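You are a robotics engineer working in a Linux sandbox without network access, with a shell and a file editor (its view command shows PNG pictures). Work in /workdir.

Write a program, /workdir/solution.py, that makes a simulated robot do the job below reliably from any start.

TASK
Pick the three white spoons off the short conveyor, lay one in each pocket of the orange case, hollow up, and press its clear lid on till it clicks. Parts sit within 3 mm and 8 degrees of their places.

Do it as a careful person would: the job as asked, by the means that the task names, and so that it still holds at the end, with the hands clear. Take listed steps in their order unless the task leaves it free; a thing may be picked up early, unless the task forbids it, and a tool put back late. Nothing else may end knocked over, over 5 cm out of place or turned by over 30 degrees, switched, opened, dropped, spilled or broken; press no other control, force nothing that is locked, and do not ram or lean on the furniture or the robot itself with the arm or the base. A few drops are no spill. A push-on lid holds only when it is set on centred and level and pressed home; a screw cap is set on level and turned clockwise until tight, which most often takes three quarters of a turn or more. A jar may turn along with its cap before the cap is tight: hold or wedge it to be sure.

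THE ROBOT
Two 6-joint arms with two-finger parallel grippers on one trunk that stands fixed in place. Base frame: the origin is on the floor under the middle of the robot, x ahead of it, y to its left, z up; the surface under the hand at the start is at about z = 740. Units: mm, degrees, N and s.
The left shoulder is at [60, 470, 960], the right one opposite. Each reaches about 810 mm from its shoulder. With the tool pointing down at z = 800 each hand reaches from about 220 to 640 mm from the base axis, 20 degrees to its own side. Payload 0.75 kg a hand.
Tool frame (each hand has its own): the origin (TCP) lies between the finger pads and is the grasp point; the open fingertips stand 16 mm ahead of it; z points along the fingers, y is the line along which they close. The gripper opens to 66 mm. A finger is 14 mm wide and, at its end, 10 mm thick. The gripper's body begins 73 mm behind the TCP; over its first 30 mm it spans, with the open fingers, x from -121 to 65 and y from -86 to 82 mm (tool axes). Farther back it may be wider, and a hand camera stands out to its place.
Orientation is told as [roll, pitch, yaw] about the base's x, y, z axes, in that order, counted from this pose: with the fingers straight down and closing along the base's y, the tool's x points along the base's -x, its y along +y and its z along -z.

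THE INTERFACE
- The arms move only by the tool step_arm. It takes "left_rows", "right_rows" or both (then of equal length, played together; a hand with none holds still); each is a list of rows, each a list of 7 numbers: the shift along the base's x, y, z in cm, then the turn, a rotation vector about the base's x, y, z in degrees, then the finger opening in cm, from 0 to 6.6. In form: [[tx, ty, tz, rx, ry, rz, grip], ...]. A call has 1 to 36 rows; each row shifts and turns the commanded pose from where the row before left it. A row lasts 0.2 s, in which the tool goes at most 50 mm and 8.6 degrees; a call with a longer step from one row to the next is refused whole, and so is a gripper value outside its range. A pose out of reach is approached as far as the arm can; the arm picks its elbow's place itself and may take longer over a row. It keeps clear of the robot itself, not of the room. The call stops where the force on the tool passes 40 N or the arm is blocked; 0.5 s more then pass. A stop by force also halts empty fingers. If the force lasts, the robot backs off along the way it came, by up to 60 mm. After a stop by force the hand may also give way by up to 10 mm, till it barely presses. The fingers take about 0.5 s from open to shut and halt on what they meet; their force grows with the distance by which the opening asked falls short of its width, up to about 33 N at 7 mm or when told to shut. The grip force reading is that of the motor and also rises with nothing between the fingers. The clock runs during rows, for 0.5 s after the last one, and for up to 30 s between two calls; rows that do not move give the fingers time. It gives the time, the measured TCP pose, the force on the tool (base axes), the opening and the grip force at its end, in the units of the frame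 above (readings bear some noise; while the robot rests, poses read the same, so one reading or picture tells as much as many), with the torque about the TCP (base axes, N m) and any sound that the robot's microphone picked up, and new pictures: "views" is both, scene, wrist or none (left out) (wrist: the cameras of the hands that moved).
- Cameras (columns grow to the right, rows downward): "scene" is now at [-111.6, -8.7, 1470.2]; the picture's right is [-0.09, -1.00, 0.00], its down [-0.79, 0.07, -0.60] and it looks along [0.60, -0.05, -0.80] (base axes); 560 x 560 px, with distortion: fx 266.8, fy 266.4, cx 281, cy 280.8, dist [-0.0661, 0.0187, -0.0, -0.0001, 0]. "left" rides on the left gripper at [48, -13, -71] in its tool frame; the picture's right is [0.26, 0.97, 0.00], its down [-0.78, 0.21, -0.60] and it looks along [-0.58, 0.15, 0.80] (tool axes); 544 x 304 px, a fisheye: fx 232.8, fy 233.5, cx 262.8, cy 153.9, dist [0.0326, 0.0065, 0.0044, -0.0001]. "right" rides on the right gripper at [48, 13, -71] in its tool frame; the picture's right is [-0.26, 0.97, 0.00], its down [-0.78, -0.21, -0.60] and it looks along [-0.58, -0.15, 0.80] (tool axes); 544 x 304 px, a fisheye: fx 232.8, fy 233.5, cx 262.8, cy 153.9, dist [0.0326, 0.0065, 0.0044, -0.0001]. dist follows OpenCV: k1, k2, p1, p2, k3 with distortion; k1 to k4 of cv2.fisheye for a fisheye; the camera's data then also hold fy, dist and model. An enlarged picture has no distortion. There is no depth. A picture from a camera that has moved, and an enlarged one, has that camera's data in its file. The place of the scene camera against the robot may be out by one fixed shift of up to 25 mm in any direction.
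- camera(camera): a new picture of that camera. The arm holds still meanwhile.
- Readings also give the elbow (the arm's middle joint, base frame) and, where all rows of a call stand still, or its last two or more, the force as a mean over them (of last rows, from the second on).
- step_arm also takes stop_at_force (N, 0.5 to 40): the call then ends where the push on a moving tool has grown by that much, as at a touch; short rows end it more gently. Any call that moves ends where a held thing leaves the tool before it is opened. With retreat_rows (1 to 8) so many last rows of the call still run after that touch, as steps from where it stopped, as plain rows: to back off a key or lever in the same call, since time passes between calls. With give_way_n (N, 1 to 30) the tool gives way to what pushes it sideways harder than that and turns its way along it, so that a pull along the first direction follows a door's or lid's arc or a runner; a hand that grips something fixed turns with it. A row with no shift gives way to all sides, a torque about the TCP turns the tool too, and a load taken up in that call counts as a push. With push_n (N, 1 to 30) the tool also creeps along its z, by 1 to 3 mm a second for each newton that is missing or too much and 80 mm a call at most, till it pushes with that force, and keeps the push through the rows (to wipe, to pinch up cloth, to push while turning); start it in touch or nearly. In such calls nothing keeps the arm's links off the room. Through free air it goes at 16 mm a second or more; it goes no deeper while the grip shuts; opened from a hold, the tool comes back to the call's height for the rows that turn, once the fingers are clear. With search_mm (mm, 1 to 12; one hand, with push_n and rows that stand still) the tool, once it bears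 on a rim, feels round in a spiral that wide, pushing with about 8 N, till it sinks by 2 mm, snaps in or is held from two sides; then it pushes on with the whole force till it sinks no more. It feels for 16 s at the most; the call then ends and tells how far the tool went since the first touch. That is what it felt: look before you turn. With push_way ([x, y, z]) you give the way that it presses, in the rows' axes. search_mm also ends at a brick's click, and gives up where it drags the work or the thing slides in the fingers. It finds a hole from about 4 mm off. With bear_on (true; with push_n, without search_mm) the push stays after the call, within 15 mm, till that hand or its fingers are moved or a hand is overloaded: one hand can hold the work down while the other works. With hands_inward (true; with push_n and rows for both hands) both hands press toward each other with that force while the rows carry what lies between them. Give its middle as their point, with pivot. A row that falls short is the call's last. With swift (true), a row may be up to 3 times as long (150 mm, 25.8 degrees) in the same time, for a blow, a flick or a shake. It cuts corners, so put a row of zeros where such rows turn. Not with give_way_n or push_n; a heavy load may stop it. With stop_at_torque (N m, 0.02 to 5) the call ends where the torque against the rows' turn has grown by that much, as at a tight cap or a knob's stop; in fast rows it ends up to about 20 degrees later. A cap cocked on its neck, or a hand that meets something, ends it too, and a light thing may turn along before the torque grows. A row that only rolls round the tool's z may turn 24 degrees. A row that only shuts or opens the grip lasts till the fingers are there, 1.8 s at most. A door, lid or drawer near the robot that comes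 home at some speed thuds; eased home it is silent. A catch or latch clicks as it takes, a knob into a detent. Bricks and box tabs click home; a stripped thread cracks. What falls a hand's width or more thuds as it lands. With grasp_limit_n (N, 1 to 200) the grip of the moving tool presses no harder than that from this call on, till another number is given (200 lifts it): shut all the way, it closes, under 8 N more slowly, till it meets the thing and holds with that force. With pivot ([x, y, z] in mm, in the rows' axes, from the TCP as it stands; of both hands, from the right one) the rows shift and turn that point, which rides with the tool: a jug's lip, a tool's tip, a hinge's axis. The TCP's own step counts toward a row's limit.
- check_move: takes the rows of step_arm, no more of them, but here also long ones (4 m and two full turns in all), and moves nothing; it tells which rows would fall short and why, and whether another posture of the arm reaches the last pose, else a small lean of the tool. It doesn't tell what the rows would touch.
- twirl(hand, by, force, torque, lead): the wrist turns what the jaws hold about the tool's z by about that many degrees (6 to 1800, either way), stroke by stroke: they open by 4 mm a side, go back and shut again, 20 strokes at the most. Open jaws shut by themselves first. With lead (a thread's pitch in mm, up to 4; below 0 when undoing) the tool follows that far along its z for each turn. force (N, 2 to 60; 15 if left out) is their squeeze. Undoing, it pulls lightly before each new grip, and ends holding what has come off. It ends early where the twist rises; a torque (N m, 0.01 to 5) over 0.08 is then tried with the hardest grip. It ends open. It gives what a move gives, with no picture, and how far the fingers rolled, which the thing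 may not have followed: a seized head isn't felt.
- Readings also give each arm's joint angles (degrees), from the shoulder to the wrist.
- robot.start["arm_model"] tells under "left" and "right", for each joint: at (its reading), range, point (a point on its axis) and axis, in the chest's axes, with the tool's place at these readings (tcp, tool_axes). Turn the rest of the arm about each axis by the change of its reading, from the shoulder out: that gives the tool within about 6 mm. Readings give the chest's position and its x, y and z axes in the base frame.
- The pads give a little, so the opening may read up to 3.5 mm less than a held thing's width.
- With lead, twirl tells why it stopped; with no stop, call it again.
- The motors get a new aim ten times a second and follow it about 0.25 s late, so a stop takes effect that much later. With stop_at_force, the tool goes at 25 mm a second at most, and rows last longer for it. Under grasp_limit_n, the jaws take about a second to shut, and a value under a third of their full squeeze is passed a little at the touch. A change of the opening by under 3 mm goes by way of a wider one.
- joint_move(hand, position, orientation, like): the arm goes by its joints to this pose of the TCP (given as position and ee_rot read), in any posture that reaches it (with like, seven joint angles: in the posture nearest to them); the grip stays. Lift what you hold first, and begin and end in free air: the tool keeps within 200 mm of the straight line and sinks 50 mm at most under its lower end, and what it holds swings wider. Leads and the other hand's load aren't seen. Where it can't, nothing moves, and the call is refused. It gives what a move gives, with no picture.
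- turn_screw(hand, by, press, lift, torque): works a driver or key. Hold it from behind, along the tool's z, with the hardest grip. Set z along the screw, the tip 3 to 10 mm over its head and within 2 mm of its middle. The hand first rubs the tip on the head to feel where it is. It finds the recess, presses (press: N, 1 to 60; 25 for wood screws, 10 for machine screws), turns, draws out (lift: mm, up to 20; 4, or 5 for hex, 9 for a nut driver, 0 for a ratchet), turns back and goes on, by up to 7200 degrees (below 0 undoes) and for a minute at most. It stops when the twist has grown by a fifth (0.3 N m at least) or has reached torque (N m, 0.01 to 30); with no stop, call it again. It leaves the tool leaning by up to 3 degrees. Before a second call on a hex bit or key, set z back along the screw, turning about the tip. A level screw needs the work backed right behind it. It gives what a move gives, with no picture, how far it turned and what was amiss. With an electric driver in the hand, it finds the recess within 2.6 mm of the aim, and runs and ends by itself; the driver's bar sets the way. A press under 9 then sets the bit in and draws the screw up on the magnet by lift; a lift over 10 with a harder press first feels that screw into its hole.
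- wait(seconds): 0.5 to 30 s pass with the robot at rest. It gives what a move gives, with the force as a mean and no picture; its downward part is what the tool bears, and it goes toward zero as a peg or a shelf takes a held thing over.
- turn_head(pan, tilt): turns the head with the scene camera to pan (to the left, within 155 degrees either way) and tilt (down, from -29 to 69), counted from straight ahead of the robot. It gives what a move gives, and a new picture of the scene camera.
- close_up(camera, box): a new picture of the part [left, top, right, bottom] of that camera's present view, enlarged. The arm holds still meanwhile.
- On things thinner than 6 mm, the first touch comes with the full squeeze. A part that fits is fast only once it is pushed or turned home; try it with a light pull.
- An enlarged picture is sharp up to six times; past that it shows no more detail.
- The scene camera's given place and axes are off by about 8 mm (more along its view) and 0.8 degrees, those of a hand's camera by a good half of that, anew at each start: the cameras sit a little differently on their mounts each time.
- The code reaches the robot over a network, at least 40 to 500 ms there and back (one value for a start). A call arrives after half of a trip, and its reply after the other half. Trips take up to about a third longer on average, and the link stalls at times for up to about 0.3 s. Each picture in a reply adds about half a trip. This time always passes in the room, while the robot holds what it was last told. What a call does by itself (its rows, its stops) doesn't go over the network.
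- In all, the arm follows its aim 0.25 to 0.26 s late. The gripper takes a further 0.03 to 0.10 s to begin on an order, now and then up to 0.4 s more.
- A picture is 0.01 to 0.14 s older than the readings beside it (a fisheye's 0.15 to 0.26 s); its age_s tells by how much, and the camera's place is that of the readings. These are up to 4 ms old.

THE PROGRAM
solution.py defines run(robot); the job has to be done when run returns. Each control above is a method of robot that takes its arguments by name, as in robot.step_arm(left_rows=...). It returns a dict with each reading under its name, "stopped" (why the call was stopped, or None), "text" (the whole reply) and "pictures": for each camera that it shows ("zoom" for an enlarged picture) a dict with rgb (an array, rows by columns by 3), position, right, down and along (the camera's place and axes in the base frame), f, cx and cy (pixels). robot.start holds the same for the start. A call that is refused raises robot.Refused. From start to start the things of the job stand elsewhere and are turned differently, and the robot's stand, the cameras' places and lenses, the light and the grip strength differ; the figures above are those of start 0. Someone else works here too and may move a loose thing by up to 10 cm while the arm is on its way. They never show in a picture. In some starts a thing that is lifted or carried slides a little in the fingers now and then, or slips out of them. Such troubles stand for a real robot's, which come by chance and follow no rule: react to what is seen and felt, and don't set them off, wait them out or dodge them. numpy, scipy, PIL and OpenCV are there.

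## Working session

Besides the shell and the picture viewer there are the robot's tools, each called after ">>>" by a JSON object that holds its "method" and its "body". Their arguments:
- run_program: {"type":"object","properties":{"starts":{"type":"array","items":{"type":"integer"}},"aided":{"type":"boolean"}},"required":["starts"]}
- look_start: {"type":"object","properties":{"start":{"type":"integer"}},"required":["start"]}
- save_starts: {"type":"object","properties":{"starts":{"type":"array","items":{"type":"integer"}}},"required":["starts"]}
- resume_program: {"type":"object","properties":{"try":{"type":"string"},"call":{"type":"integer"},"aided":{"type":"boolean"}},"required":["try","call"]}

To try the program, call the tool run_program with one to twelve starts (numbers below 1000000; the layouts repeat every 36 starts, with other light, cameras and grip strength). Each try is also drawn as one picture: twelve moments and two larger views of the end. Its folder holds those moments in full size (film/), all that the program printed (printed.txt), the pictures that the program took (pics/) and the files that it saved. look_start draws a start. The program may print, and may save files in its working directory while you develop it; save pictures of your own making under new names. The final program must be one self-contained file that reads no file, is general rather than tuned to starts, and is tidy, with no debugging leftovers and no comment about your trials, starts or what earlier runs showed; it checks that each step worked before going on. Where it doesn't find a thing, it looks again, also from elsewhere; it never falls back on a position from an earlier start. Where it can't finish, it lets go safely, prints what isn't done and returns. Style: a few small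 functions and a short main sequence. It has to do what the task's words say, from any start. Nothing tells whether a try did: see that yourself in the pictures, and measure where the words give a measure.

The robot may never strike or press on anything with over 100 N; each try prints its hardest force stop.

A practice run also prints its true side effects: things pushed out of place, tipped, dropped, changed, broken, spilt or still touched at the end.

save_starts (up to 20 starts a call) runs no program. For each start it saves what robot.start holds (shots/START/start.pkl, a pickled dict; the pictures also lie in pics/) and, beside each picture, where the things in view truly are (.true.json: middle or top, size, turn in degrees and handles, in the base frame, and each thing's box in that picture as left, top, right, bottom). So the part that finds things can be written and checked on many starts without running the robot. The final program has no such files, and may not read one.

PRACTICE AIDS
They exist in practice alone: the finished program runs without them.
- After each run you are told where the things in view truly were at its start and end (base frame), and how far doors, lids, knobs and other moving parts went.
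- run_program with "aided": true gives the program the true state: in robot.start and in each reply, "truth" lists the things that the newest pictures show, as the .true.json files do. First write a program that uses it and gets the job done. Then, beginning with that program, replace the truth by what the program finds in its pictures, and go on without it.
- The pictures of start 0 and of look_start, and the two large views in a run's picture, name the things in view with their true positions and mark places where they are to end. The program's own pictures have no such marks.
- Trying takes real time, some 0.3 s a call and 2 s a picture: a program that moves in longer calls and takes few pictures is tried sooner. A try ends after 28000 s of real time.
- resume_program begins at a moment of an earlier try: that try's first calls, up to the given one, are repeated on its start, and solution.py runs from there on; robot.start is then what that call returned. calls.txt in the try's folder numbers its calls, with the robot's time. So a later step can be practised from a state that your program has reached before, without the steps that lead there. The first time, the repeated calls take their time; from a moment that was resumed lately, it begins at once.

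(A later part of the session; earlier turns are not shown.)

```bash
cd /workdir; ls dev; wc -l dev/*.py; cat dev/build.sh; cat dev/geo.py dev/see.py
```

```text
X.pkl
arm.py
ba1.py
build.sh
cal.py
calib_data.py
calib_model.py
casefit.py
common.py
core.py
core_old.py
dbg.py
dyn.py
e1.py
e10.py
e11.py
e12.py
e13.py
e14.py
e2.py
e3.py
e4.py
e5.py
e6.py
e7.py
e8.py
e9.py
env.py
fingfit.py
fingfit2.py
fingfit3.py
geo.py
job.py
k1.py
k2.py
k3.py
k4.py
k5.py
lg.py
lidfit.py
mont.py
mv.py
ps.py
reach.py
rel.py
rp.py
see.py
sh.py
shapefit.py
spoonfit.py
spy.py
t1.py
t10.py
t11.py
t12.py
t13.py
t14.py
t15.py
t16.py
t17.py
t18.py
t2.py
t3.py
t4.py
t5.py
t6.py
t7.py
t8.py
t9.py
tops.pkl
vis.py
world.py
   119 dev/arm.py
    34 dev/ba1.py
    25 dev/cal.py
    20 dev/calib_data.py
    28 dev/calib_model.py
    23 dev/casefit.py
    89 dev/common.py
   115 dev/core.py
   115 dev/core_old.py
    70 dev/dbg.py
    23 dev/dyn.py
    30 dev/e1.py
    28 dev/e10.py
    29 dev/e11.py
    39 dev/e12.py
    10 dev/e13.py
     7 dev/e14.py
    21 dev/e2.py
    26 dev/e3.py
    18 dev/e4.py
     9 dev/e5.py
    45 dev/e6.py
    19 dev/e7.py
    26 dev/e8.py
    29 dev/e9.py
    20 dev/env.py
    19 dev/fingfit.py
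    11 dev/fingfit2.py
    19 dev/fingfit3.py
    94 dev/geo.py
   254 dev/job.py
    26 dev/k1.py
    14 dev/k2.py
    23 dev/k3.py
    10 dev/k4.py
    13 dev/k5.py
    10 dev/lg.py
    18 dev/lidfit.py
    14 dev/mont.py
    11 dev/mv.py
    10 dev/ps.py
    36 dev/reach.py
    14 dev/rel.py
    33 dev/rp.py
   213 dev/see.py
     9 dev/sh.py
    38 dev/shapefit.py
    15 dev/spoonfit.py
    15 dev/spy.py
    25 dev/t1.py
    15 dev/t10.py
     8 dev/t11.py
    16 dev/t12.py
    12 dev/t13.py
     7 dev/t14.py
     9 dev/t15.py
    32 dev/t16.py
    22 dev/t17.py
    23 dev/t18.py
    25 dev/t2.py
    26 dev/t3.py
    24 dev/t4.py
     4 dev/t5.py
    15 dev/t6.py
    25 dev/t7.py
    25 dev/t8.py
    37 dev/t9.py
    81 dev/vis.py
   195 dev/world.py
  2562 total
cd /workdir; if [ "$1" = final ]; then cat dev/{geo,see,arm,world,job}.py > solution.py; else cat dev/{geo,see,arm,world,job,dbg}.py > solution.py; fi; python3 -c "import runpy;runpy.run_path('solution.py')"; wc -l solution.py
"""Lay the three white spoons from the conveyor in the orange case and press its lid on.

Lengths are in mm, angles in degrees, poses are 4 x 4 matrices in the base frame. A thing's own frame has its
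origin under its middle and x along its length (toward the tip, for a spoon).
"""
from collections import namedtuple
from contextlib import suppress
from itertools import cycle, islice, product

import cv2
import numpy as np
from numpy.linalg import inv, norm
from scipy.linalg import eigvalsh
from scipy.ndimage import map_coordinates
from scipy.optimize import least_squares
from scipy.signal import fftconvolve
from scipy.spatial.transform import Rotation

TABLE, BELT, PLATFORM, TRAVEL = 740, 810, 840, 872
POCKET_FLOOR, INSERT_TOP, LID_SEAT, RAIL_GAP = 14, 21, 15, 10
SHOULDER = np.array([60, 470, 960])
JOINT_LOW = np.array([-165, -90, 30, -150, 15, -165])
JOINT_HIGH = np.array([165, 67, 165, 150, 118, 165])
BACKLASH = np.array([.2, .62, .14, 0, .04, .14])


class Setback(Exception):
    """A step did not work out."""


# ---------------------------------------------------------------- poses

def frame(place=(0, 0, 0), turn=(0, 0, 0)):
    pose = np.eye(4)
    pose[:3, :3] = cv2.Rodrigues(np.radians(np.array(turn, float)))[0]
    pose[:3, 3] = place
    return pose


def turned(x=0, y=0, z=0):
    return frame(turn=(x, y, z))


def raised(pose, height):
    return frame((0, 0, height)) @ pose


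def apply(pose, points):
    return np.asarray(points) @ pose[..., :3, :3].swapaxes(-1, -2) + pose[..., None, :3, 3]


def nudge(pose, step):
    """The pose shifted by step[:3] and turned about its own origin by step[3:], in the base's axes."""
    moved = turned(*step[3:]) @ pose
    moved[:3, 3] = pose[:3, 3] + step[:3]
    return moved


def gap(start, end):
    """The nudge that takes one pose to another."""
    turn = Rotation.from_matrix(end[:3, :3] @ start[:3, :3].T).as_rotvec(degrees=True)
    return np.r_[end[:3, 3] - start[:3, 3], turn]


def yaw_of(pose):
    return np.degrees(np.arctan2(pose[1, 0], pose[0, 0]))


def lying(pose, height):
    return frame((*pose[:2, 3], height), (0, 0, yaw_of(pose)))


def forward(joints, side):
    pan, lift, bend, roll, pitch, spin = joints
    return (frame(SHOULDER * (1, side, 1), (0, 0, -side * pan)) @ turned(y=lift)
            @ frame((60, 0, 300), (0, bend - 90, 0)) @ frame((300, 0, 0), (-side * roll, 0, 0))
            @ turned(y=pitch) @ turned(x=-side * spin) @ frame((199.5, 0, 0), (0, 90, 0)))


def inverse(tool, side):
    """Joint angles for one tool pose or for a stack of them."""
    x, y, z = np.moveaxis(tool[..., :3, 3] - 199.5 * tool[..., :3, 2] - SHOULDER * (1, side, 1), -1, 0)
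    upper, slant, span = np.hypot(60, 300), np.arctan2(60, 300), np.sqrt(x * x + y * y + z * z)
    pan = np.arctan2(y, x)
    lift = np.arccos(z / span) - np.arccos(np.clip((60 ** 2 + span ** 2) / (2 * upper * span), -1, 1))
    bend = np.arccos(np.clip((span ** 2 - upper ** 2 - 300 ** 2) / (600 * upper), -1, 1))
    sin, cos = np.sin(lift + bend), np.cos(lift + bend)
    forearm = [(sin * np.cos(pan), sin * np.sin(pan), cos), (-np.sin(pan), np.cos(pan), 0 * pan),
               (-cos * np.cos(pan), -cos * np.sin(pan), sin)]
    a, b, c = (np.einsum("i...,...ij->j...", np.array(axis), tool[..., :3, :3]) for axis in forearm)
    return np.degrees(np.stack([-side * pan, lift - slant, bend + slant, -side * np.arctan2(b[2], -c[2]),
                                np.arccos(np.clip(a[2], -1, 1)), -side * np.arctan2(a[1], -a[0])], -1))


# ---------------------------------------------------------------- what the things look like

def warmth(rgb):
    return (rgb[..., 0] - rgb[..., 2]) / (rgb[..., 0] + 40)


def largest_patch(mask):
    _, labels = cv2.connectedComponents(np.uint8(mask))
    return labels == 1 + np.bincount(labels.ravel(), minlength=2)[1:].argmax()


def silhouette(rgb):
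    """1 on all that stands before the pale wall."""
    grey = cv2.GaussianBlur(rgb.mean(2), (0, 0), 1)
    return np.float32(~largest_patch(grey > .8 * np.percentile(grey, 70)))


def box(half_length, half_width, low, high, y=0):
    return np.array(list(product((-half_length, half_length), (y - half_width, y + half_width), (low, high))))


def rounded_box(half_length, half_width, low, high, radius):
    core = box(half_length - radius, half_width - radius, low + radius, high - radius)
    ways = np.array([way for way in product((-1, 0, 1), repeat=3) if any(way)])
    return (core[:, None] + radius * ways / norm(ways, axis=1)[:, None]).reshape(-1, 3)


def insert_face(notch, edge):
    """Top outline of one of the case's two blocks, each with three half pockets."""
    notch, mouth = [(-x, y) for x, y in notch] + notch[::-1], notch[0][1]
    corners = [(-92, edge), (-92, mouth), *((x + k, y) for k in (-60, 0, 60) for x, y in notch), (92, mouth), (92, edge)]
    return np.c_[corners, np.full(len(corners), INSERT_TOP)]


def spoon_solids():
    t = np.radians(np.arange(0, 360, 15))
    rim = np.c_[6.3 + 27.7 * np.cos(t), 17 * np.sin(t) * (1 - .1 * np.cos(t)), 8 + 0 * t]
    stub = np.array([(-14, 10.2, 8), (-34, 6.1, 8), (-34, 3.8, 0), (-14, 6.6, 1)])
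    return [np.r_[rim, rim * (1, .97, .9)], np.r_[stub, stub * (1, -1, 1)]]


def fingers(width, length=47):
    tip = np.array([(7.9, 0, 17.3), (-2.1, 0, 17.3), (7.9, 1.7, 17.3), (-2.1, 1.7, 17.3)])
    root = np.array([(17.1, 4.6, -30), (-19.2, 4.6, -30), (17.1, 22.9, -30), (-19.2, 16.8, -30)])
    finger = np.r_[tip, tip + (root - tip) * length / 47.3] + (0, width / 2, 0)
    return Shape([finger, finger * (1, -1, 1)], silhouette)


# Convex solids give the silhouette, tint is high on the thing, faces are outlined by shadow inside it.
Shape = namedtuple("Shape", "solids tint faces", defaults=[()])
SPOON = Shape(spoon_solids(), lambda rgb: np.sqrt(rgb.min(2) / 255))
HANDLE = Shape([rounded_box(22, 8, 12, 34, 2.8)], lambda rgb: np.clip(2 * warmth(rgb), 0, 1))
LID = Shape([box(95.5, 45.5, 0, 14)], None)
CASE = Shape([box(96.3, 46.3, 2.5, 13), box(92, 12.4, 13, 21, 29.6), box(92, 13.75, 13, 21, -28.25)],
             lambda rgb: np.clip((warmth(rgb) - .04) / .235, 0, 1),
             [insert_face([(16.2, 17.2), (13.05, 26), (8.6, 32), (3.9, 35.5)], 42),
              insert_face([(13.9, -14.5), (9.55, -25), (7.25, -35.4)], -42)])
POCKETS = np.array([frame((x, 0, POCKET_FLOOR), (0, 0, 90)) for x in (-60, 0, 60)])
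SEATS = np.array([frame((0, 0, LID_SEAT), (0, 0, yaw)) for yaw in (0, 180)])


# ---------------------------------------------------------------- finding them in pictures

class Picture(namedtuple("Picture", "rgb clear pose focal centre")):
    """A pinhole picture; clear is 1 where nothing stands in the way."""

    def pixels(self, points):
        seen = apply(inv(self.pose), points)
        return self.centre + self.focal * seen[:, :2] / np.maximum(seen[:, 2:], 1)

    def point(self, pixel, height):
        way = np.insert(pixel - self.centre, 2, self.focal, -1) @ self.pose[:3, :3].T
        return self.pose[:3, 3] + way * (height - self.pose[2, 3]) / way[..., 2:]

    def outline(self, solid, pose):
        return solid[cv2.convexHull(self.pixels(apply(pose, solid)).astype(np.float32), returnPoints=False)[:, 0]]

    def mask(self, shape, pose):
        mask = np.zeros(self.clear.shape, np.float32)
        for solid in shape.solids:
            corners = np.clip(self.pixels(apply(pose, self.outline(solid, pose))), -2e4, 2e4)
            cv2.fillConvexPoly(mask, np.round(corners * 16).astype(np.int32), 1, shift=4)
        return mask

    def without(self, shape, pose, margin=4):
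        hidden = cv2.dilate(self.mask(shape, pose), np.ones((2 * margin + 1,) * 2))
        return self._replace(clear=self.clear * (1 - hidden))

    def overhead(self, middle, reach, cell):
        """The view turned straight down, at `cell` mm a pixel in the level of `middle`."""
        size = 2 * (np.ones(2) * reach / cell).astype(int) + 1
        top = Picture(None, None, frame(self.pose[:3, 3], (180, 0, 0)), (self.pose[2, 3] - middle[2]) / cell, 0)
        top = top._replace(centre=size // 2 - top.pixels([middle])[0])
        source, target = (np.c_[p.focal * np.eye(3, 2), (*p.centre, 1)] @ p.pose[:3, :3].T for p in (self, top))
        layers = cv2.GaussianBlur(np.dstack([self.rgb, self.clear]), (0, 0), max(.4 * self.focal / top.focal, .3))
        layers = cv2.warpPerspective(layers, target @ inv(source), tuple(size))
        return top._replace(rgb=layers[..., :3], clear=np.float32(layers[..., 3] > .99))


def camera_pose(data):
    axes = np.array([data["right"], data["down"], data["along"]]).T
    return frame(data["position"], Rotation.from_matrix(axes).as_rotvec(degrees=True))


def white_balance(rgb):
    """Channel gains that make the room, which is mostly grey and white, neutral."""
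    lit = rgb[(rgb.min(2) > 60) & (rgb.max(2) < 245)].astype(np.float32)
    return 1 / np.median(lit / lit.mean(1, keepdims=True), axis=0)


def close_up(robot, camera, middle, half, gains):
    size = np.array(robot.start["pictures"][camera]["rgb"].shape[1::-1])
    half = min(half, size.min() / 2 - 1)
    middle = np.clip(middle, half, size - half)
    data = robot.close_up(camera=camera, box=[int(v) for v in (*middle - half, *middle + half)])["pictures"]["zoom"]
    rgb = np.float32(data["rgb"] * gains)
    return Picture(rgb, np.ones_like(rgb[..., 0]), camera_pose(data), data["f"], np.array([data["cx"], data["cy"]]))


def sample(image, pixels, order=1, outside=np.nan):
    return map_coordinates(image, [pixels[..., 1], pixels[..., 0]], order=order, cval=outside)


def edge_points(picture, polygon, pose):
    """Points along a closed polygon and their outward normals in the picture."""
    corners = picture.pixels(apply(pose, polygon))
    sides = np.roll(corners, -1, 0) - corners
    lengths = norm(sides, axis=1)
    side = np.searchsorted(np.cumsum(lengths), along := np.arange(.01, lengths.sum(), max(5, lengths.sum() / 400)))
    rest = ((np.cumsum(lengths)[side] - along) / lengths[side])[:, None]
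    normals = sides[side, ::-1] * (1, -1) / lengths[side, None]
    winding = np.sign(np.sum(corners[:, 0] * sides[:, 1] - corners[:, 1] * sides[:, 0]))
    return polygon[side] * rest + np.roll(polygon, -1, 0)[side] * (1 - rest), normals * winding


def nearest_fall(image, pixels, normals, reach):
    """How far along each normal the image falls most steeply, and how steeply."""
    steps = np.arange(-reach - 1, reach + 1.01, .5)
    values = sample(image, pixels[:, None] + steps[None, :, None] * normals[:, None])
    falls = np.nan_to_num(values[:, :-2] - values[:, 2:])
    best = 1 + np.argmax(falls[:, 1:-1] * (1 - .3 * (steps[2:-2] / reach) ** 2), 1)
    before, peak, after = (falls[np.arange(len(best)), best + k] for k in (-1, 0, 1))
    return steps[best + 1] + np.clip((after - before) / np.maximum(2 * peak - before - after, 1e-6), -1, 1) / 4, peak


def visible_edges(picture, shape, pose, images, reach):
    """The shape's edge points in plain view, their normals, the pixels that match them and the match's strength."""
    mask, found = picture.mask(shape, pose), []
    polygons = [(picture.outline(solid, pose), 0) for solid in shape.solids] + [(face, 1) for face in shape.faces]
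    for polygon, inner in polygons:
        points, normals = edge_points(picture, polygon, pose)
        pixels = picture.pixels(apply(pose, points))
        keep = (sample(mask, pixels + 2 * normals, 0, -1) == inner) & (sample(picture.clear, pixels, 0, 0) > 0)
        points, normals, pixels = points[keep], normals[keep], pixels[keep]
        shifts, falls = nearest_fall(images[inner], pixels, normals, reach)
        found.append((points, normals, pixels + shifts[:, None] * normals, np.clip((falls - .006) / .02, 0, 1)))
    return map(np.concatenate, zip(*found))


def fit(picture, shape, guess, doubt, reaches=(18, 12, 8, 5, 3, 3)):
    """The pose near `guess` that puts the shape's edges on the picture's, and how well: the share of the edges
    that agree, among those of the direction where it is least."""
    images = [cv2.GaussianBlur(image, (0, 0), 1) for image in (shape.tint(picture.rgb), picture.rgb[..., 2] / 255)]
    pose, prior = guess, np.diag(4 / np.square(doubt))
    for reach in reaches:
        points, normals, targets, strength = visible_edges(picture, shape, pose, images, reach)
        if len(points) < 15:
            return guess, 0

        def misses(trial):
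            return ((targets - picture.pixels(apply(trial, points))) * normals).sum(1)

        for narrowing in (2, 3, 4, 5):
            miss = misses(pose)
            slopes = np.array([miss - misses(nudge(pose, step)) for step in np.eye(6) / 100]) * 100
            weighted = slopes * strength / (1 + (miss * narrowing / reach) ** 2) ** 2
            pose = nudge(pose, np.linalg.solve(weighted @ slopes.T + prior, weighted @ miss + prior @ gap(pose, guess)))
    agreeing = normals.T * strength * (abs(miss) < 1.3)
    return pose, eigvalsh(agreeing @ normals, normals.T @ normals + 2 * np.eye(2))[0]


def matches(picture, shape, middle, reach, yaws):
    """Level poses round `middle` where the shape stands out from what is around it, the best first."""
    radius = norm(np.concatenate(shape.solids), axis=1).max() + 14
    cell = radius / 32
    top = picture.overhead(middle, np.add(reach, radius), cell)
    patch = picture.overhead(middle, radius, cell)
    tint = shape.tint(top.rgb)
    layers, scores = np.float32([top.clear, top.clear * tint, top.clear * tint ** 2]), []
    for yaw in yaws:
        inside = patch.mask(shape, frame(middle, (0, 0, yaw)))
        around = cv2.dilate(inside, np.ones((7, 7))) - inside
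        kernels = np.array([part[::-1, ::-1] / part.sum() for part in (inside, around)])
        share, *sums = fftconvolve(layers[:, None], kernels[None], "valid", axes=(2, 3))
        mean, square = sums / np.maximum(share, .01)
        contrast = mean[0] - mean[1]
        noise = np.maximum(square - mean ** 2, 0).sum(0) * 2 + .01
        scores.append(contrast / np.sqrt(contrast ** 2 + noise) * np.clip(share.min(0) / .6, 0, 1))
    best, which = np.max(scores, 0), np.argmax(scores, 0)
    while best.max() > .35:
        row, column = np.unravel_index(best.argmax(), best.shape)
        yield frame(top.point(np.add((column, row), len(inside) // 2), middle[2]), (0, 0, yaws[which[row, column]]))
        cv2.circle(best, (int(column), int(row)), 14, 0, -1)


def locate(picture, shape, middle, reach, doubt, yaws, least, flips=(0,)):
    """The pose of the one such thing within reach of `middle`, or None."""
    guesses = islice(matches(picture, shape, middle, reach, yaws), 2)
    fits = [fit(picture, shape, guess @ turned(z=flip), doubt) for guess in guesses for flip in flips]
    pose, score = max(fits, key=lambda result: result[1], default=(None, 0))
    return pose if score > least else None
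```

```bash
cd /workdir; cat dev/arm.py dev/world.py
```

```text
# ---------------------------------------------------------------- the arms

def hovering(tool, height=TRAVEL):
    lifted = tool.copy()
    lifted[..., 2, 3] = np.maximum(tool[..., 2, 3], height)
    return lifted


def overlook(tool, height=TRAVEL):
    """The tool drawn back along its fingers to the height, where its camera sees what they point at."""
    backed = tool.copy()
    backed[..., :3, 3] += tool[..., :3, 2] * np.maximum(height - tool[..., 2:3, 3], 0) / tool[..., 2:3, 2]
    return backed


class Arm:
    """One arm. Poses are where the tool truly is: the readings corrected by the joints' offsets."""

    def __init__(self, robot, name):
        self.robot, self.name, self.side = robot, name, 1 if name == "left" else -1
        self.offsets, self.slack, self.opening = np.zeros(6), np.zeros(6), 66
        self.load = self.taken_from = None
        self.read(robot.start)
        self.given_mount = self.mount = inv(self.reading) @ camera_pose(robot.start["pictures"][name])
        self.gains, self.wall_yaws = np.ones(3), cycle((-30, -10, -45))
        self.home = frame((330, 500 * self.side, 1000), (0, 180, 0))

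    def read(self, reply):
        self.reply, self.width = reply, reply[self.name + "_gripper_width"]
        self.joints = np.delete(reply[self.name + "_joint angles"], 2)
        turn = Rotation.from_euler("xyz", reply[self.name + "_ee_rot"], degrees=True).as_rotvec(degrees=True)
        self.reading = frame(reply[self.name + "_position"], turn) @ turned(y=180)

    def correction(self, joints, offsets):
        return forward(joints + offsets, self.side) @ inv(forward(joints, self.side))

    @property
    def pose(self):
        return self.correction(self.joints, self.offsets) @ self.reading

    def play(self, steps, **options):
        rows = [[*map(float, step / np.array([10, 10, 10, 1, 1, 1])), self.opening / 10] for step in steps]
        for first in range(0, len(rows), 36):
            self.read(self.robot.step_arm(**{self.name + "_rows": rows[first:first + 36]}, **options))
            if self.reply["stopped"]:
                self.slack = np.zeros(6)
                raise Setback(self.reply["stopped"])

    def follow(self, poses):
        """Go through the poses, the first being the present one, and take up the joints' backlash on the way."""
        path = inverse(np.array(poses), self.side) - self.offsets
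        aim, steps = forward(path[0] + self.slack, self.side), []
        for before, joints in zip(path, path[1:]):
            self.slack = np.where(abs(joints - before) > .03, np.sign(joints - before) * BACKLASH, self.slack)
            step = gap(aim, aim := forward(joints + self.slack, self.side))
            parts = int(max(norm(step[:3]) / 32, norm(step[3:]) / 7.5)) + 1
            steps += [step / parts] * parts
        self.play(steps + [np.zeros(6)])

    def move(self, goal, stride=12):
        """A straight move."""
        start = self.pose
        way = gap(start, goal)
        count = int(max(norm(way[:3]) / stride, norm(way[3:]) / 4)) + 1
        self.follow([nudge(start, way * part) for part in np.linspace(0, 1, count + 1)])

    def settle(self, goal, within=(.8, .8, 1, .7, .7, .6), tries=8):
        """Move to the goal and correct until the readings agree with it; ease off if something holds the hand up."""
        pushed = 0
        for _ in range(tries):
            way = gap(self.pose, goal)
            if (abs(way) < within).all():
                return
            self.move(aim := nudge(self.pose, way * np.where(abs(way) < 3, .85, 1)))
            pushed += self.pose[2, 3] - aim[2, 3]
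            if pushed > 8:
                return self.move(raised(self.pose, pushed - 5))

    def travel(self, goal, height=TRAVEL):
        """Rise clear of everything on the table, then swing over to the goal by the joints."""
        if self.pose[2, 3] < height - 12:
            self.move(hovering(self.pose, height))
        start, end = inverse(self.pose, self.side), inverse(goal, self.side)
        count = int(abs(end - start).max() / 6) + 2
        poses = np.array([forward(joints, self.side) for joints in np.linspace(start, end, count)])
        poses[:, 2, 3] = np.linspace(poses[0, 2, 3], poses[-1, 2, 3], count)
        self.follow(poses)

    def park(self):
        self.opening = 66
        if norm(gap(self.pose, self.home)) > 40:
            self.travel(self.home)

    def grip(self, opening, **options):
        self.opening = opening
        self.play(np.zeros((2, 6)), **options)

    def look(self):
        picture = close_up(self.robot, self.name, np.array([263, 152]), 150, self.gains)
        self.reading = picture.pose @ inv(self.given_mount)
        return picture._replace(pose=self.pose @ self.mount).without(fingers(self.width, 72), self.pose, 5)

    def measure_camera(self):
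        """Find the hand camera's colour cast and its place on the hand, from the fingers held before the wall."""
        self.opening, mount, doubt = 66, self.given_mount, (6, 6, 6, .6, .6, .6)
        for yaw in islice(self.wall_yaws, 3):
            self.travel(frame((380, 330 * self.side, 1050), (0, 0, yaw * self.side)) @ turned(y=132))
            picture, shape = self.look(), fingers(self.width)
            gains = white_balance(picture.rgb)
            picture = picture._replace(rgb=picture.rgb * gains, clear=np.ones_like(picture.clear), pose=mount)
            fits = [fit(picture, shape, frame(mount[:3, 2] * shift), doubt, (24, 16, 10, 6, 3, 3)) for shift in (-12, 0, 12)]
            seen, score = max(fits, key=lambda result: result[1])
            if score > .5:
                seen, _ = fit(picture, shape._replace(tint=lambda rgb: -rgb.mean(2) / 255), seen, doubt, (3, 3))
                self.mount, self.gains = inv(seen) @ mount, self.gains * gains
                return self.park()
        raise Setback(f"the {self.name} camera does not show its fingers")


# ---------------------------------------------------------------- the workplace

LEVEL, FLAT = (8, 8, 1, .5, .5, 15), (8, 8, 4, .05, .05, 15)
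LOOSE, ROUGH = (8, 8, 4, 1.5, 1.5, 15), (20, 20, 20, 1, 1, 15)
HAND = np.array([(x, y * s, z) for s in (-1, 1) for x, y, z in (
    (68, 25, -60), (65, 50, -75), (30, 86, -73), (-30, 86, -73), (-75, 50, -78), (-121, 45, -88), (-121, 45, -150))])
HALF_TURN, FULL_TURN = range(0, 180, 10), range(0, 360, 10)


def is_white(picture, spoon):
    bowl = picture.mask(Shape(SPOON.solids[:1], None), spoon) * picture.clear > 0
    return bowl.any() and np.median(warmth(picture.rgb[bowl])) < .15


class Workplace:
    """Where the conveyor, the case, the lid and the loose white spoons were last seen, and what is done."""

    def __init__(self, robot):
        self.robot, self.arms = robot, [Arm(robot, "left"), Arm(robot, "right")]
        self.head = robot.turn_head(pan=0, tilt=50)["pictures"]["scene"]
        self.gains, self.head_fix = white_balance(self.head["rgb"]), np.eye(4)
        self.belt = self.conveyor = self.bare_belt = self.scorched = self.case = self.lid = None
        self.spoons, self.filled, self.closed, self.calibrated = [], set(), False, False

    def overview(self):
        """The table from above, joined from two close-ups taken with the arms out of the way."""
        for arm in self.arms:
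            arm.park()
        head = Picture(None, None, camera_pose(self.head), self.head["f"], np.array([self.head["cx"], self.head["cy"]]))
        halves = []
        for y in (-250, 250):
            corners = head.pixels(apply(frame((430, y, TABLE)), box(215, 280, 0, 60)))
            picture = close_up(self.robot, "scene", corners.mean(0), np.ptp(corners, axis=0).max() / 2, self.gains)
            halves.append(picture._replace(pose=self.head_fix @ picture.pose).overhead((480, 0, 780), (310, 600), 1))
        right, left = halves
        top = right._replace(rgb=np.where(left.clear[..., None] > 0, left.rgb, right.rgb),
                             clear=np.maximum(left.clear, right.clear))
        self.find_belt(top)
        return top

    def find_belt(self, top):
        blue, brown = (cv2.morphologyEx(np.uint8(warmth(rgb) * top.clear > .17), cv2.MORPH_OPEN, np.ones((7, 7)))
                       for rgb in (top.rgb[..., ::-1], top.rgb))
        self.bare_belt = top.point(np.argwhere(largest_patch(blue))[:, ::-1], BELT)
        if len(self.bare_belt) < 15000:
            raise Setback("the conveyor is not to be seen")
        low, high = np.percentile(self.bare_belt, (1, 99), axis=0)
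        brown = top.point(np.argwhere(brown)[:, ::-1], BELT + 6)
        self.scorched = brown[brown[:, 0] > low[0] - 12]
        self.belt = frame((low + high) / 2) @ frame((0, 0, TABLE - BELT))
        self.conveyor = Shape([box(67, (high[1] - low[1]) / 2 + 55, 0, BELT - TABLE + 8, 25)], None)

    def overhang(self, pose):
        """How far the case or the lid reaches under the conveyor's near rail."""
        return apply(pose, CASE.solids[0])[:, 0].max() - apply(self.belt, self.conveyor.solids[0])[:, 0].min()

    def has_room(self, spoon, part):
        """Whether the fingertips can come down beside the spoon without meeting another."""
        others = [apply(pose, solid) for pose in self.spoons if pose is not spoon for solid in SPOON.solids]
        near = apply(inv(spoon), np.concatenate([self.scorched, *others])) - part.point
        return not (abs(near) < (11, part.opening / 2 + 12, 8)).all(1).any()

    def relief(self, with_lid=True):
        """A function that gives the height of the furniture and the things under any points."""
        def cells(points):
            return np.clip((points[..., :2] + (0, 800)) / 2, 0, (499, 799)).astype(np.int32)

        table, feet, wall = box(235, 600, -1, 0, -150), box(100, 300, 0, 3), box(200, 900, 0, 2000) + (385, 0, 0)
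        solids = [apply(self.belt, solid) for solid in (table, feet, self.conveyor.solids[0], wall)]
        solids.append(box(192, 800, 0, PLATFORM))
        things = [(CASE, self.case), (LID, self.lid if with_lid else None), *((SPOON, pose) for pose in self.spoons)]
        solids += [apply(pose, solid) for shape, pose in things if pose is not None for solid in shape.solids]
        heights = np.zeros((800, 500), np.float32)
        for solid in sorted(solids, key=lambda solid: solid[:, 2].max()):
            cv2.fillConvexPoly(heights, cv2.convexHull(cells(solid)), float(solid[:, 2].max()))
        heights[tuple(cells(self.bare_belt).T[::-1])] = BELT
        return lambda points: heights[tuple(np.moveaxis(cells(points), -1, 0)[::-1])]

    def find_case(self, picture, doubt=LEVEL):
        beside = picture.without(self.conveyor, self.belt, 0)
        return locate(beside, CASE, (380, 0, TABLE), (170, 470), doubt, HALF_TURN, .28, (0, 180))

    def find_lid(self, picture):
        beside = picture.without(self.conveyor, self.belt)
        lid = locate(beside, HANDLE, (380, 0, TABLE), (170, 500), LEVEL, HALF_TURN, .6)
        if lid is not None and self.case is not None and (abs((inv(self.case) @ lid)[:2, 3]) < (110, 70)).all():
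            return locate(beside, HANDLE, lying(lid, TABLE + LID_SEAT)[:3, 3], 30, LEVEL, HALF_TURN, .5)
        return lid

    def find_spoons(self, picture):
        """Add the white spoons that lie on the belt, the table, the case or the lid, but not in a filled pocket."""
        ground = self.relief()
        for guess in islice(matches(picture, SPOON, (self.belt[0, 3] - 60, 0, 780), (230, 520), FULL_TURN), 30):
            known = self.spoons + [self.case @ POCKETS[k] for k in self.filled]
            pixel = picture.pixels(apply(guess, [(0, 0, 8)]))[0]
            places = [picture.point(pixel, height + 8) - (0, 0, 8) for height in (BELT, TABLE + POCKET_FLOOR, TABLE)]
            places = [frame(place, (0, 0, yaw_of(guess))) for place in places if place[2] - 2 < ground(place) < PLATFORM]
            if len(known) < 3 and places and is_white(picture, places[0]):
                starts = places[0], places[0] @ frame((10, 0, 0), (0, 0, 180))
                pose, score = max((fit(picture, SPOON, start, LEVEL, (6, 4, 3, 2)) for start in starts), key=lambda r: r[1])
                if score > .48 and all(norm(gap(pose, other)[:3]) > 20 for other in known):
                    self.spoons.append(pose)

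    def survey(self):
        top = self.overview()
        self.spoons, self.case = [], self.find_case(top)
        self.lid = self.find_lid(top)
        if self.lid is not None:
            top = top.without(HANDLE, self.lid)
        if self.case is not None and not self.closed:
            self.filled = {k for k in self.filled if is_white(top, self.case @ POCKETS[k])}
            self.find_spoons(top)

    def lacks_something(self):
        return self.case is None or (self.lid is None if len(self.filled) == 3 else not self.spoons)

    def search(self):
        """Look over the table with the hand cameras for what the head camera has missed."""
        for arm in self.arms:
            for y in (330, 110):
                arm.travel(viewpoints(arm, (self.belt[0, 3] - 40, y * arm.side, 780), self.relief(), 1)[0])
                picture = arm.look()
                self.case = self.find_case(picture, LOOSE) if self.case is None else self.case
                self.lid = self.find_lid(picture) if self.lid is None else self.lid
                if self.case is not None:
                    self.find_spoons(picture)
            arm.park()


def strain(arm, tools, ground, height=TRAVEL):
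    """How awkward each tool pose and the way to it are: infinite if out of reach or too near something."""
    joints = inverse(np.stack([tools, hovering(tools, height), overlook(tools, height)]), arm.side) - arm.offsets
    room = np.minimum(joints - JOINT_LOW, JOINT_HIGH - joints).min((0, -1))
    cost = np.full(room.shape, np.inf)
    body = apply(tools[room > 0], HAND)
    clearance = (body[..., 2] - ground(body)).min(-1)
    cost[room > 0] = np.where(clearance > 7, 2 * np.exp(-room[room > 0] / 4) + 3 * np.exp(-abs(clearance) / 10), np.inf)
    return cost


def viewpoints(arm, target, ground, count):
    """Tool poses, near the target and well apart, from which the hand camera looks at it."""
    angles = product(range(0, 360, 20), range(180, 105, -10), range(0, 360, 20))
    bearings = np.array([frame(target, (0, 0, a)) @ turned(y=b) @ turned(z=c) for a, b, c in angles])
    for distance in range(220, 800, 40):
        tools = bearings @ frame((0, .15 * distance, -distance)) @ inv(arm.mount)
        tools = tools[(tools[:, 2, 3] > TRAVEL) & (tools[:, 2, 2] < -.75)]
        tools = tools[strain(arm, tools, ground) < .5]
        if len(tools) > 3 * count:
            wrists, chosen = inverse(tools, arm.side)[:, 3:], [np.argmin(tools[:, 2, 2])]
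            while len(chosen) < count:
                chosen.append(norm(wrists[:, None] - wrists[chosen], axis=2).min(1).argmax())
            return tools[sorted(chosen, key=lambda k: wrists[k, 2])]
    raise Setback(f"the {arm.name} camera cannot be brought to bear")


def case_views(place, arm, case):
    """Joint readings, the case as seen from each by the uncorrected arm, and how far off it was."""
    views = []
    for tool in viewpoints(arm, case[:3, 3], place.relief(), 5):
        arm.travel(tool)
        picture = arm.look()
        seen = locate(picture, CASE, case[:3, 3], 80, (20, 20, 15, 4, 4, 8), yaw_of(case) + np.arange(-10, 11, 5), .5)
        if seen is not None:
            views.append((arm, arm.joints, seen, norm(gap(seen, picture.pose)[:3])))
    arm.park()
    if len(views) < 3:
        raise Setback(f"the {arm.name} camera does not show the case")
    return views


def calibrate(place):
    """Find both arms' joint offsets and the head camera's true place from views of the case."""
    for arm in place.arms:
        arm.measure_camera()
    before = place.find_case(place.overview(), ROUGH)
    if before is None:
        raise Setback("the case is not to be seen")
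    views = [view for arm in place.arms for view in case_views(place, arm, lying(before, TABLE))]

    def misses(unknown):
        case, offsets = frame((*unknown[:2], TABLE), (0, 0, unknown[2])), dict(zip(place.arms, unknown[3:].reshape(2, 6)))
        gaps = [gap(case, arm.correction(joints, offsets[arm]) @ seen) / (1, 1, 1, .4, .4, .4) * 210 / distance
                for arm, joints, seen, distance in views]
        return np.r_[np.ravel(gaps), unknown[3:] / np.tile((2, .4, .4, 3, 3, 3), 2)]

    solved = least_squares(misses, np.r_[before[:2, 3], yaw_of(before), np.zeros(12)], loss="soft_l1")
    after = place.find_case(place.overview(), ROUGH)
    if after is None or norm(gap(before, after)) > 12 or np.percentile(abs(solved.fun), 92) > 3:
        raise Setback("the views of the case do not agree")
    for arm, offsets in zip(place.arms, solved.x[3:].reshape(2, 6)):
        arm.offsets = offsets
    place.head_fix, place.calibrated = frame((*solved.x[:2], TABLE), (0, 0, solved.x[2])) @ inv(after), True
```

```bash
cd /workdir; cat dev/job.py
```

```text
# ---------------------------------------------------------------- choosing what to move, with which hand, to where

def pinches(point, depth, leans, rolls=(0,)):
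    """Tool poses that pinch a thing across at a point, the pads' lowest corner `depth` below it, and their costs."""
    poses, costs = [], []
    for lean, flip, roll in product(leans, (0, 180), rolls):
        corner = np.copysign(7, lean)
        poses.append(frame(point, (roll, 0, 0)) @ turned(z=flip) @ frame((corner * np.cos(np.radians(2 * lean)), 0, -depth))
                     @ turned(y=180 + lean) @ frame((corner, 0, -16)))
        costs.append(((lean - 5) / 35) ** 2 + (roll / 3) ** 2)
    return point, np.array(poses), np.array(costs)


Part = namedtuple("Part", "name shape opening width squeeze footprint carry_height play point grasps grasp_costs")
SPOON_LEANS = range(-30, 41, 10), (0, -4, 4, -8, 8)
A_SPOON = Part("spoon", SPOON, 44, 33, 9, (42, 32), TRAVEL, (4, 1, 3, 3, 6, 3), *pinches((3.3, 0, 7.6), 5.2, *SPOON_LEANS))
A_STUB = Part("spoon", SPOON, 28, 16, 9, (42, 32), TRAVEL, None, *pinches((-25, 0, 7.6), 5.2, *SPOON_LEANS))
THE_LID = Part("lid", HANDLE, 34, 16, 200, (108, 58), 900, (4, .5, 4, .1, .1, .3), *pinches((0, 0, 27), 9, range(-30, 31, 10)))


def free_spots(place, part, ground):
    """Places between the arms where the part would lie on bare belt or table."""
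    xs, ys = (np.linspace(-half, half, half // 6 + 1) for half in part.footprint)
    choices = product(place.belt[0, 3] + np.arange(-200, 30, 12), range(-200, 201, 15), range(0, 360, 15))
    spots = np.array([frame((x, y, 0), (0, 0, yaw)) for x, y, yaw in choices])
    heights = ground(apply(spots, list(product(xs, ys, [0]))))
    spots[:, 2, 3] = heights[:, 0]
    spots = spots[(heights == TABLE).all(1) | (heights == BELT).all(1)]
    return np.random.default_rng(0).permutation(spots)[:500]


def plan(place, part, sources, goals):
    """The easiest arm, source, grasp and goal. In place of a goal's number comes a free spot if no grasp suits both."""
    ground = place.relief(with_lid=part is not THE_LID)

    def costs(poses):
        tools = np.array(poses)[:, None] @ part.grasps
        return np.array([strain(arm, tools, ground, part.carry_height) for arm in place.arms]) + part.grasp_costs / 2

    def carrying(ends):
        changes = np.array(sources)[:, None] - ends
        return (norm(changes[..., 0], axis=-1) / 10 + norm(changes[..., 3], axis=-1) / 1500)[..., None]

    at_source, at_goal = costs(sources)[:, :, None], costs(goals)[:, None]
    total, spots = at_source + at_goal + carrying(goals), []
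    if total.min() > 2.5 and len(spots := free_spots(place, part, ground)):
        at_spot = costs(spots)
        onward = (at_spot[:, :, None] + at_goal).min((0, 2, 3))
        total = np.concatenate([total, at_source + (at_spot + onward[:, None] + 1.5)[:, None] + carrying(spots)], 2)
    if not np.isfinite(total.min()):
        raise Setback(f"no hand reaches the {part.name} and its place")
    arm, source, goal, grasp = np.unravel_index(total.argmin(), total.shape)
    return place.arms[arm], sources[source], part.grasps[grasp], goal if goal < len(goals) else spots[goal - len(goals)]


# ---------------------------------------------------------------- handling

def spot(picture, shape, expected):
    """The thing's pose, if it lies near where it is expected."""
    seen = locate(picture, shape, expected[:3, 3], 30, LOOSE, yaw_of(expected) + np.arange(-20, 21, 10), .45)
    if seen is None:
        raise Setback("a thing is no longer where it was")
    return seen


def confirm(picture, shape, expected, doubt=LOOSE, least=.42):
    """The thing's exact pose, if it lies where it is expected."""
    seen, score = fit(picture, shape, expected, doubt)
    if score < least:
        raise Setback("a thing does not look as expected")
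    return seen


def line_up(arm, grasp, case):
    """How the load sits in the fingers and where the case is, from one picture."""
    picture = arm.look()
    held = confirm(picture._replace(pose=arm.mount), arm.load.shape, inv(grasp), arm.load.play, .2)
    return inv(held), confirm(picture.without(arm.load.shape, arm.pose @ held, 8), CASE, case, FLAT)


def pick_up(place, arm, part, pose, grasp):
    arm.opening = part.opening
    arm.travel(overlook(pose @ grasp))
    pose = spot(arm.look(), part.shape, pose)
    arm.move(raised(lying(pose, pose[2, 3]) @ grasp, 20))
    pose = confirm(arm.look(), part.shape, pose)
    arm.settle(tool := lying(pose, pose[2, 3]) @ grasp, within=1.1, tries=5)
    if gap(tool, arm.pose)[2] > 4.5:
        arm.move(raised(arm.pose, 35))
        raise Setback(f"the fingers do not get down beside the {part.name}")
    arm.grip(0, grasp_limit_n=part.squeeze)
    arm.load, arm.taken_from = part, arm.pose
    if abs(arm.width - part.width) > 4:
        let_go(arm)
        raise Setback(f"the fingers missed the {part.name}")
    if part is THE_LID and place.overhang(pose) > -15:
        arm.taken_from = frame((-20 - place.overhang(pose), 0, 0)) @ arm.pose
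        arm.move(raised(arm.pose, 4))
        arm.move(raised(arm.taken_from, 4), stride=6)


def let_go(arm):
    opening, arm.load = arm.load.opening, None
    arm.grip(opening)
    arm.move(raised(arm.pose, 35))


def set_down(arm, tool):
    arm.travel(hovering(tool, arm.load.carry_height), arm.load.carry_height)
    try:
        arm.move(raised(tool, 14))
        arm.settle(raised(tool, 2), within=1.5, tries=2)
    finally:
        let_go(arm)


def put_back(place):
    """Return to where it was taken from whatever a hand still holds."""
    for arm in place.arms:
        if arm.load and arm.width > arm.load.width / 2:
            set_down(arm, arm.taken_from)
        arm.load = None


def lay_in(place, arm, grasp, pocket):
    """Lay the held spoon in a pocket and check that it has gone down into it."""
    arm.travel(overlook(place.case @ pocket @ grasp))
    grasp, case = line_up(arm, grasp, place.case)
    arm.move(raised(case @ pocket @ grasp, 25))
    grasp, case = line_up(arm, grasp, case)
    goal = case @ pocket @ frame((.4, 0, 0)) @ grasp
    arm.settle(raised(goal, 11), within=(.8, .8, 1.8, .7, .7, .8))
    arm.settle(raised(goal, 2.5), within=(1.2, 1.2, 2, 2, 2, 2), tries=3)
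    let_go(arm)
    picture = arm.look()
    goal = confirm(picture, CASE, case, FLAT) @ pocket
    miss = gap(goal, confirm(picture, SPOON, goal))
    if norm(miss[:2]) > 2.4 or norm(miss[2:] / (3, 6, 6, 6), np.inf) > 1:
        raise Setback("the spoon has not gone down into its pocket")


def hook_on(arm, case, tool, corner):
    """Lower one corner of the lid past the case's corner, draw the lid against it, and level it."""
    def at(offset, height, tilt):
        return case @ frame((*offset * corner, height), np.array([-3.2 * corner[1], 1.6 * corner[0], 0]) * tilt) @ tool

    arm.settle(at(3.5, 15, 1), within=(1, 1, 1.8, .7, .7, .6))
    arm.settle(at(3.5, 7, 1), within=1.5, tries=3)
    for goal in (at(-4, 6.5, 1), at(-5, 6.5, 1), at(-6.5, -1, 0)):
        arm.move(goal, stride=2)


def press(arm):
    """Press down until the lid clicks, and ease off again; tell whether it clicked."""
    clicked = False
    for force in (22, 30):
        if not clicked:
            arm.play(np.zeros((12, 6)), push_n=force, push_way=[0, 0, -1])
            clicked = "snap" in str(arm.reply.get("heard"))
    arm.play(np.zeros((10, 6)), push_n=2, push_way=[0, 0, -1])
    return clicked


def press_on(place, arm, grasp, seat):
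    """Set the held lid on the case, by one corner after another until it sinks onto its seat, and press it home."""
    case = place.case
    for corner in np.array([(1, 1), (-1, -1), (-1, 1), (1, -1)]) * np.sign(case[0, 1]):
        arm.travel(overlook(case @ seat @ grasp, THE_LID.carry_height), THE_LID.carry_height)
        grasp, case = line_up(arm, grasp, case)
        arm.move(raised(case @ seat @ grasp, 62))
        grasp, case = line_up(arm, grasp, case)
        hook_on(arm, case, seat @ grasp, corner)
        if gap(case @ seat @ grasp, arm.pose)[2] < 5.5 and press(arm):
            return let_go(arm)
    raise Setback("the lid does not click")


def draw_case_out(place):
    """Slide the case from under the conveyor's rail with closed fingers, so that the lid can be set on it."""
    between_pockets = frame((30 * np.sign(place.case[0, 0]), 0, POCKET_FLOOR), (0, 0, 90))
    arm, _, grasp, _ = plan(place, A_SPOON, [place.case @ between_pockets], [place.case @ between_pockets])
    arm.opening = 0
    arm.travel(overlook(place.case @ between_pockets @ grasp))
    case = confirm(arm.look().without(place.conveyor, place.belt), CASE, place.case, FLAT)
    arm.move(raised(case @ between_pockets @ grasp, 15))
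    arm.settle(case @ between_pockets @ grasp, within=1.2, tries=4)
    pull = case[:3, 1] * -np.sign(case[0, 1])
    arm.move(frame(pull * (10 + (place.overhang(place.case) + RAIL_GAP + 6) / 1.25)) @ arm.pose, stride=3)
    arm.move(frame(pull * -4 + (0, 0, 15)) @ arm.pose)


def move_aside(place, spoons):
    """Take one of these spoons by its stub and lay it down where there is room round its bowl."""
    spots = free_spots(place, A_STUB, place.relief())[:40]
    arm, source, grasp, goal = plan(place, A_STUB, spoons, spots)
    pick_up(place, arm, A_STUB, source, grasp)
    set_down(arm, (goal if np.ndim(goal) else spots[goal]) @ grasp)


def bring(place, part, sources, goals, deliver):
    """Take one part to one of its places in the case and return that goal's number, or take it part of the way."""
    arm, source, grasp, goal = plan(place, part, sources, place.case @ goals)
    pick_up(place, arm, part, source, grasp)
    if np.ndim(goal):
        return set_down(arm, goal @ grasp)
    deliver(place, arm, grasp, goals[goal])
    return goal


# ---------------------------------------------------------------- the job

def advance(place):
    """Look at the table and take the next step; tell whether the job is done."""
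    put_back(place)
    if not place.calibrated:
        calibrate(place)
    place.survey()
    if place.lacks_something():
        place.search()
    if place.lacks_something():
        raise Setback("the case, the lid or a white spoon is not to be seen")
    if place.closed and norm(gap(place.case, place.lid)[:2]) < 8:
        return True
    place.closed, empty = False, [k for k in range(3) if k not in place.filled]
    by_bowl, by_stub = ([pose for pose in place.spoons if place.has_room(pose, part)] for part in (A_SPOON, A_STUB))
    if place.overhang(place.case) > -RAIL_GAP:
        draw_case_out(place)
    elif by_stub and not by_bowl:
        move_aside(place, by_stub)
    elif empty:
        goal = bring(place, A_SPOON, by_bowl or place.spoons, POCKETS[empty], lay_in)
        place.filled |= set() if goal is None else {empty[goal]}
    else:
        place.closed = bring(place, THE_LID, [place.lid], SEATS, press_on) is not None
    return False


def run(robot):
    place, setbacks = Workplace(robot), 0
    for _ in range(30):
        try:
            if advance(place):
                print("Done: the three white spoons are in the case and its lid has clicked on.")
                return
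            setbacks = 0
        except (Setback, robot.Refused) as setback:
            print("Starting the step again:", setback)
            if (setbacks := setbacks + 1) == 5:
                break
    with suppress(Setback, robot.Refused):
        put_back(place)
        for arm in place.arms:
            arm.park()
    print(f"Not done: {len(place.filled)} of 3 spoons are in their pockets, and the lid is not pressed on.")
```

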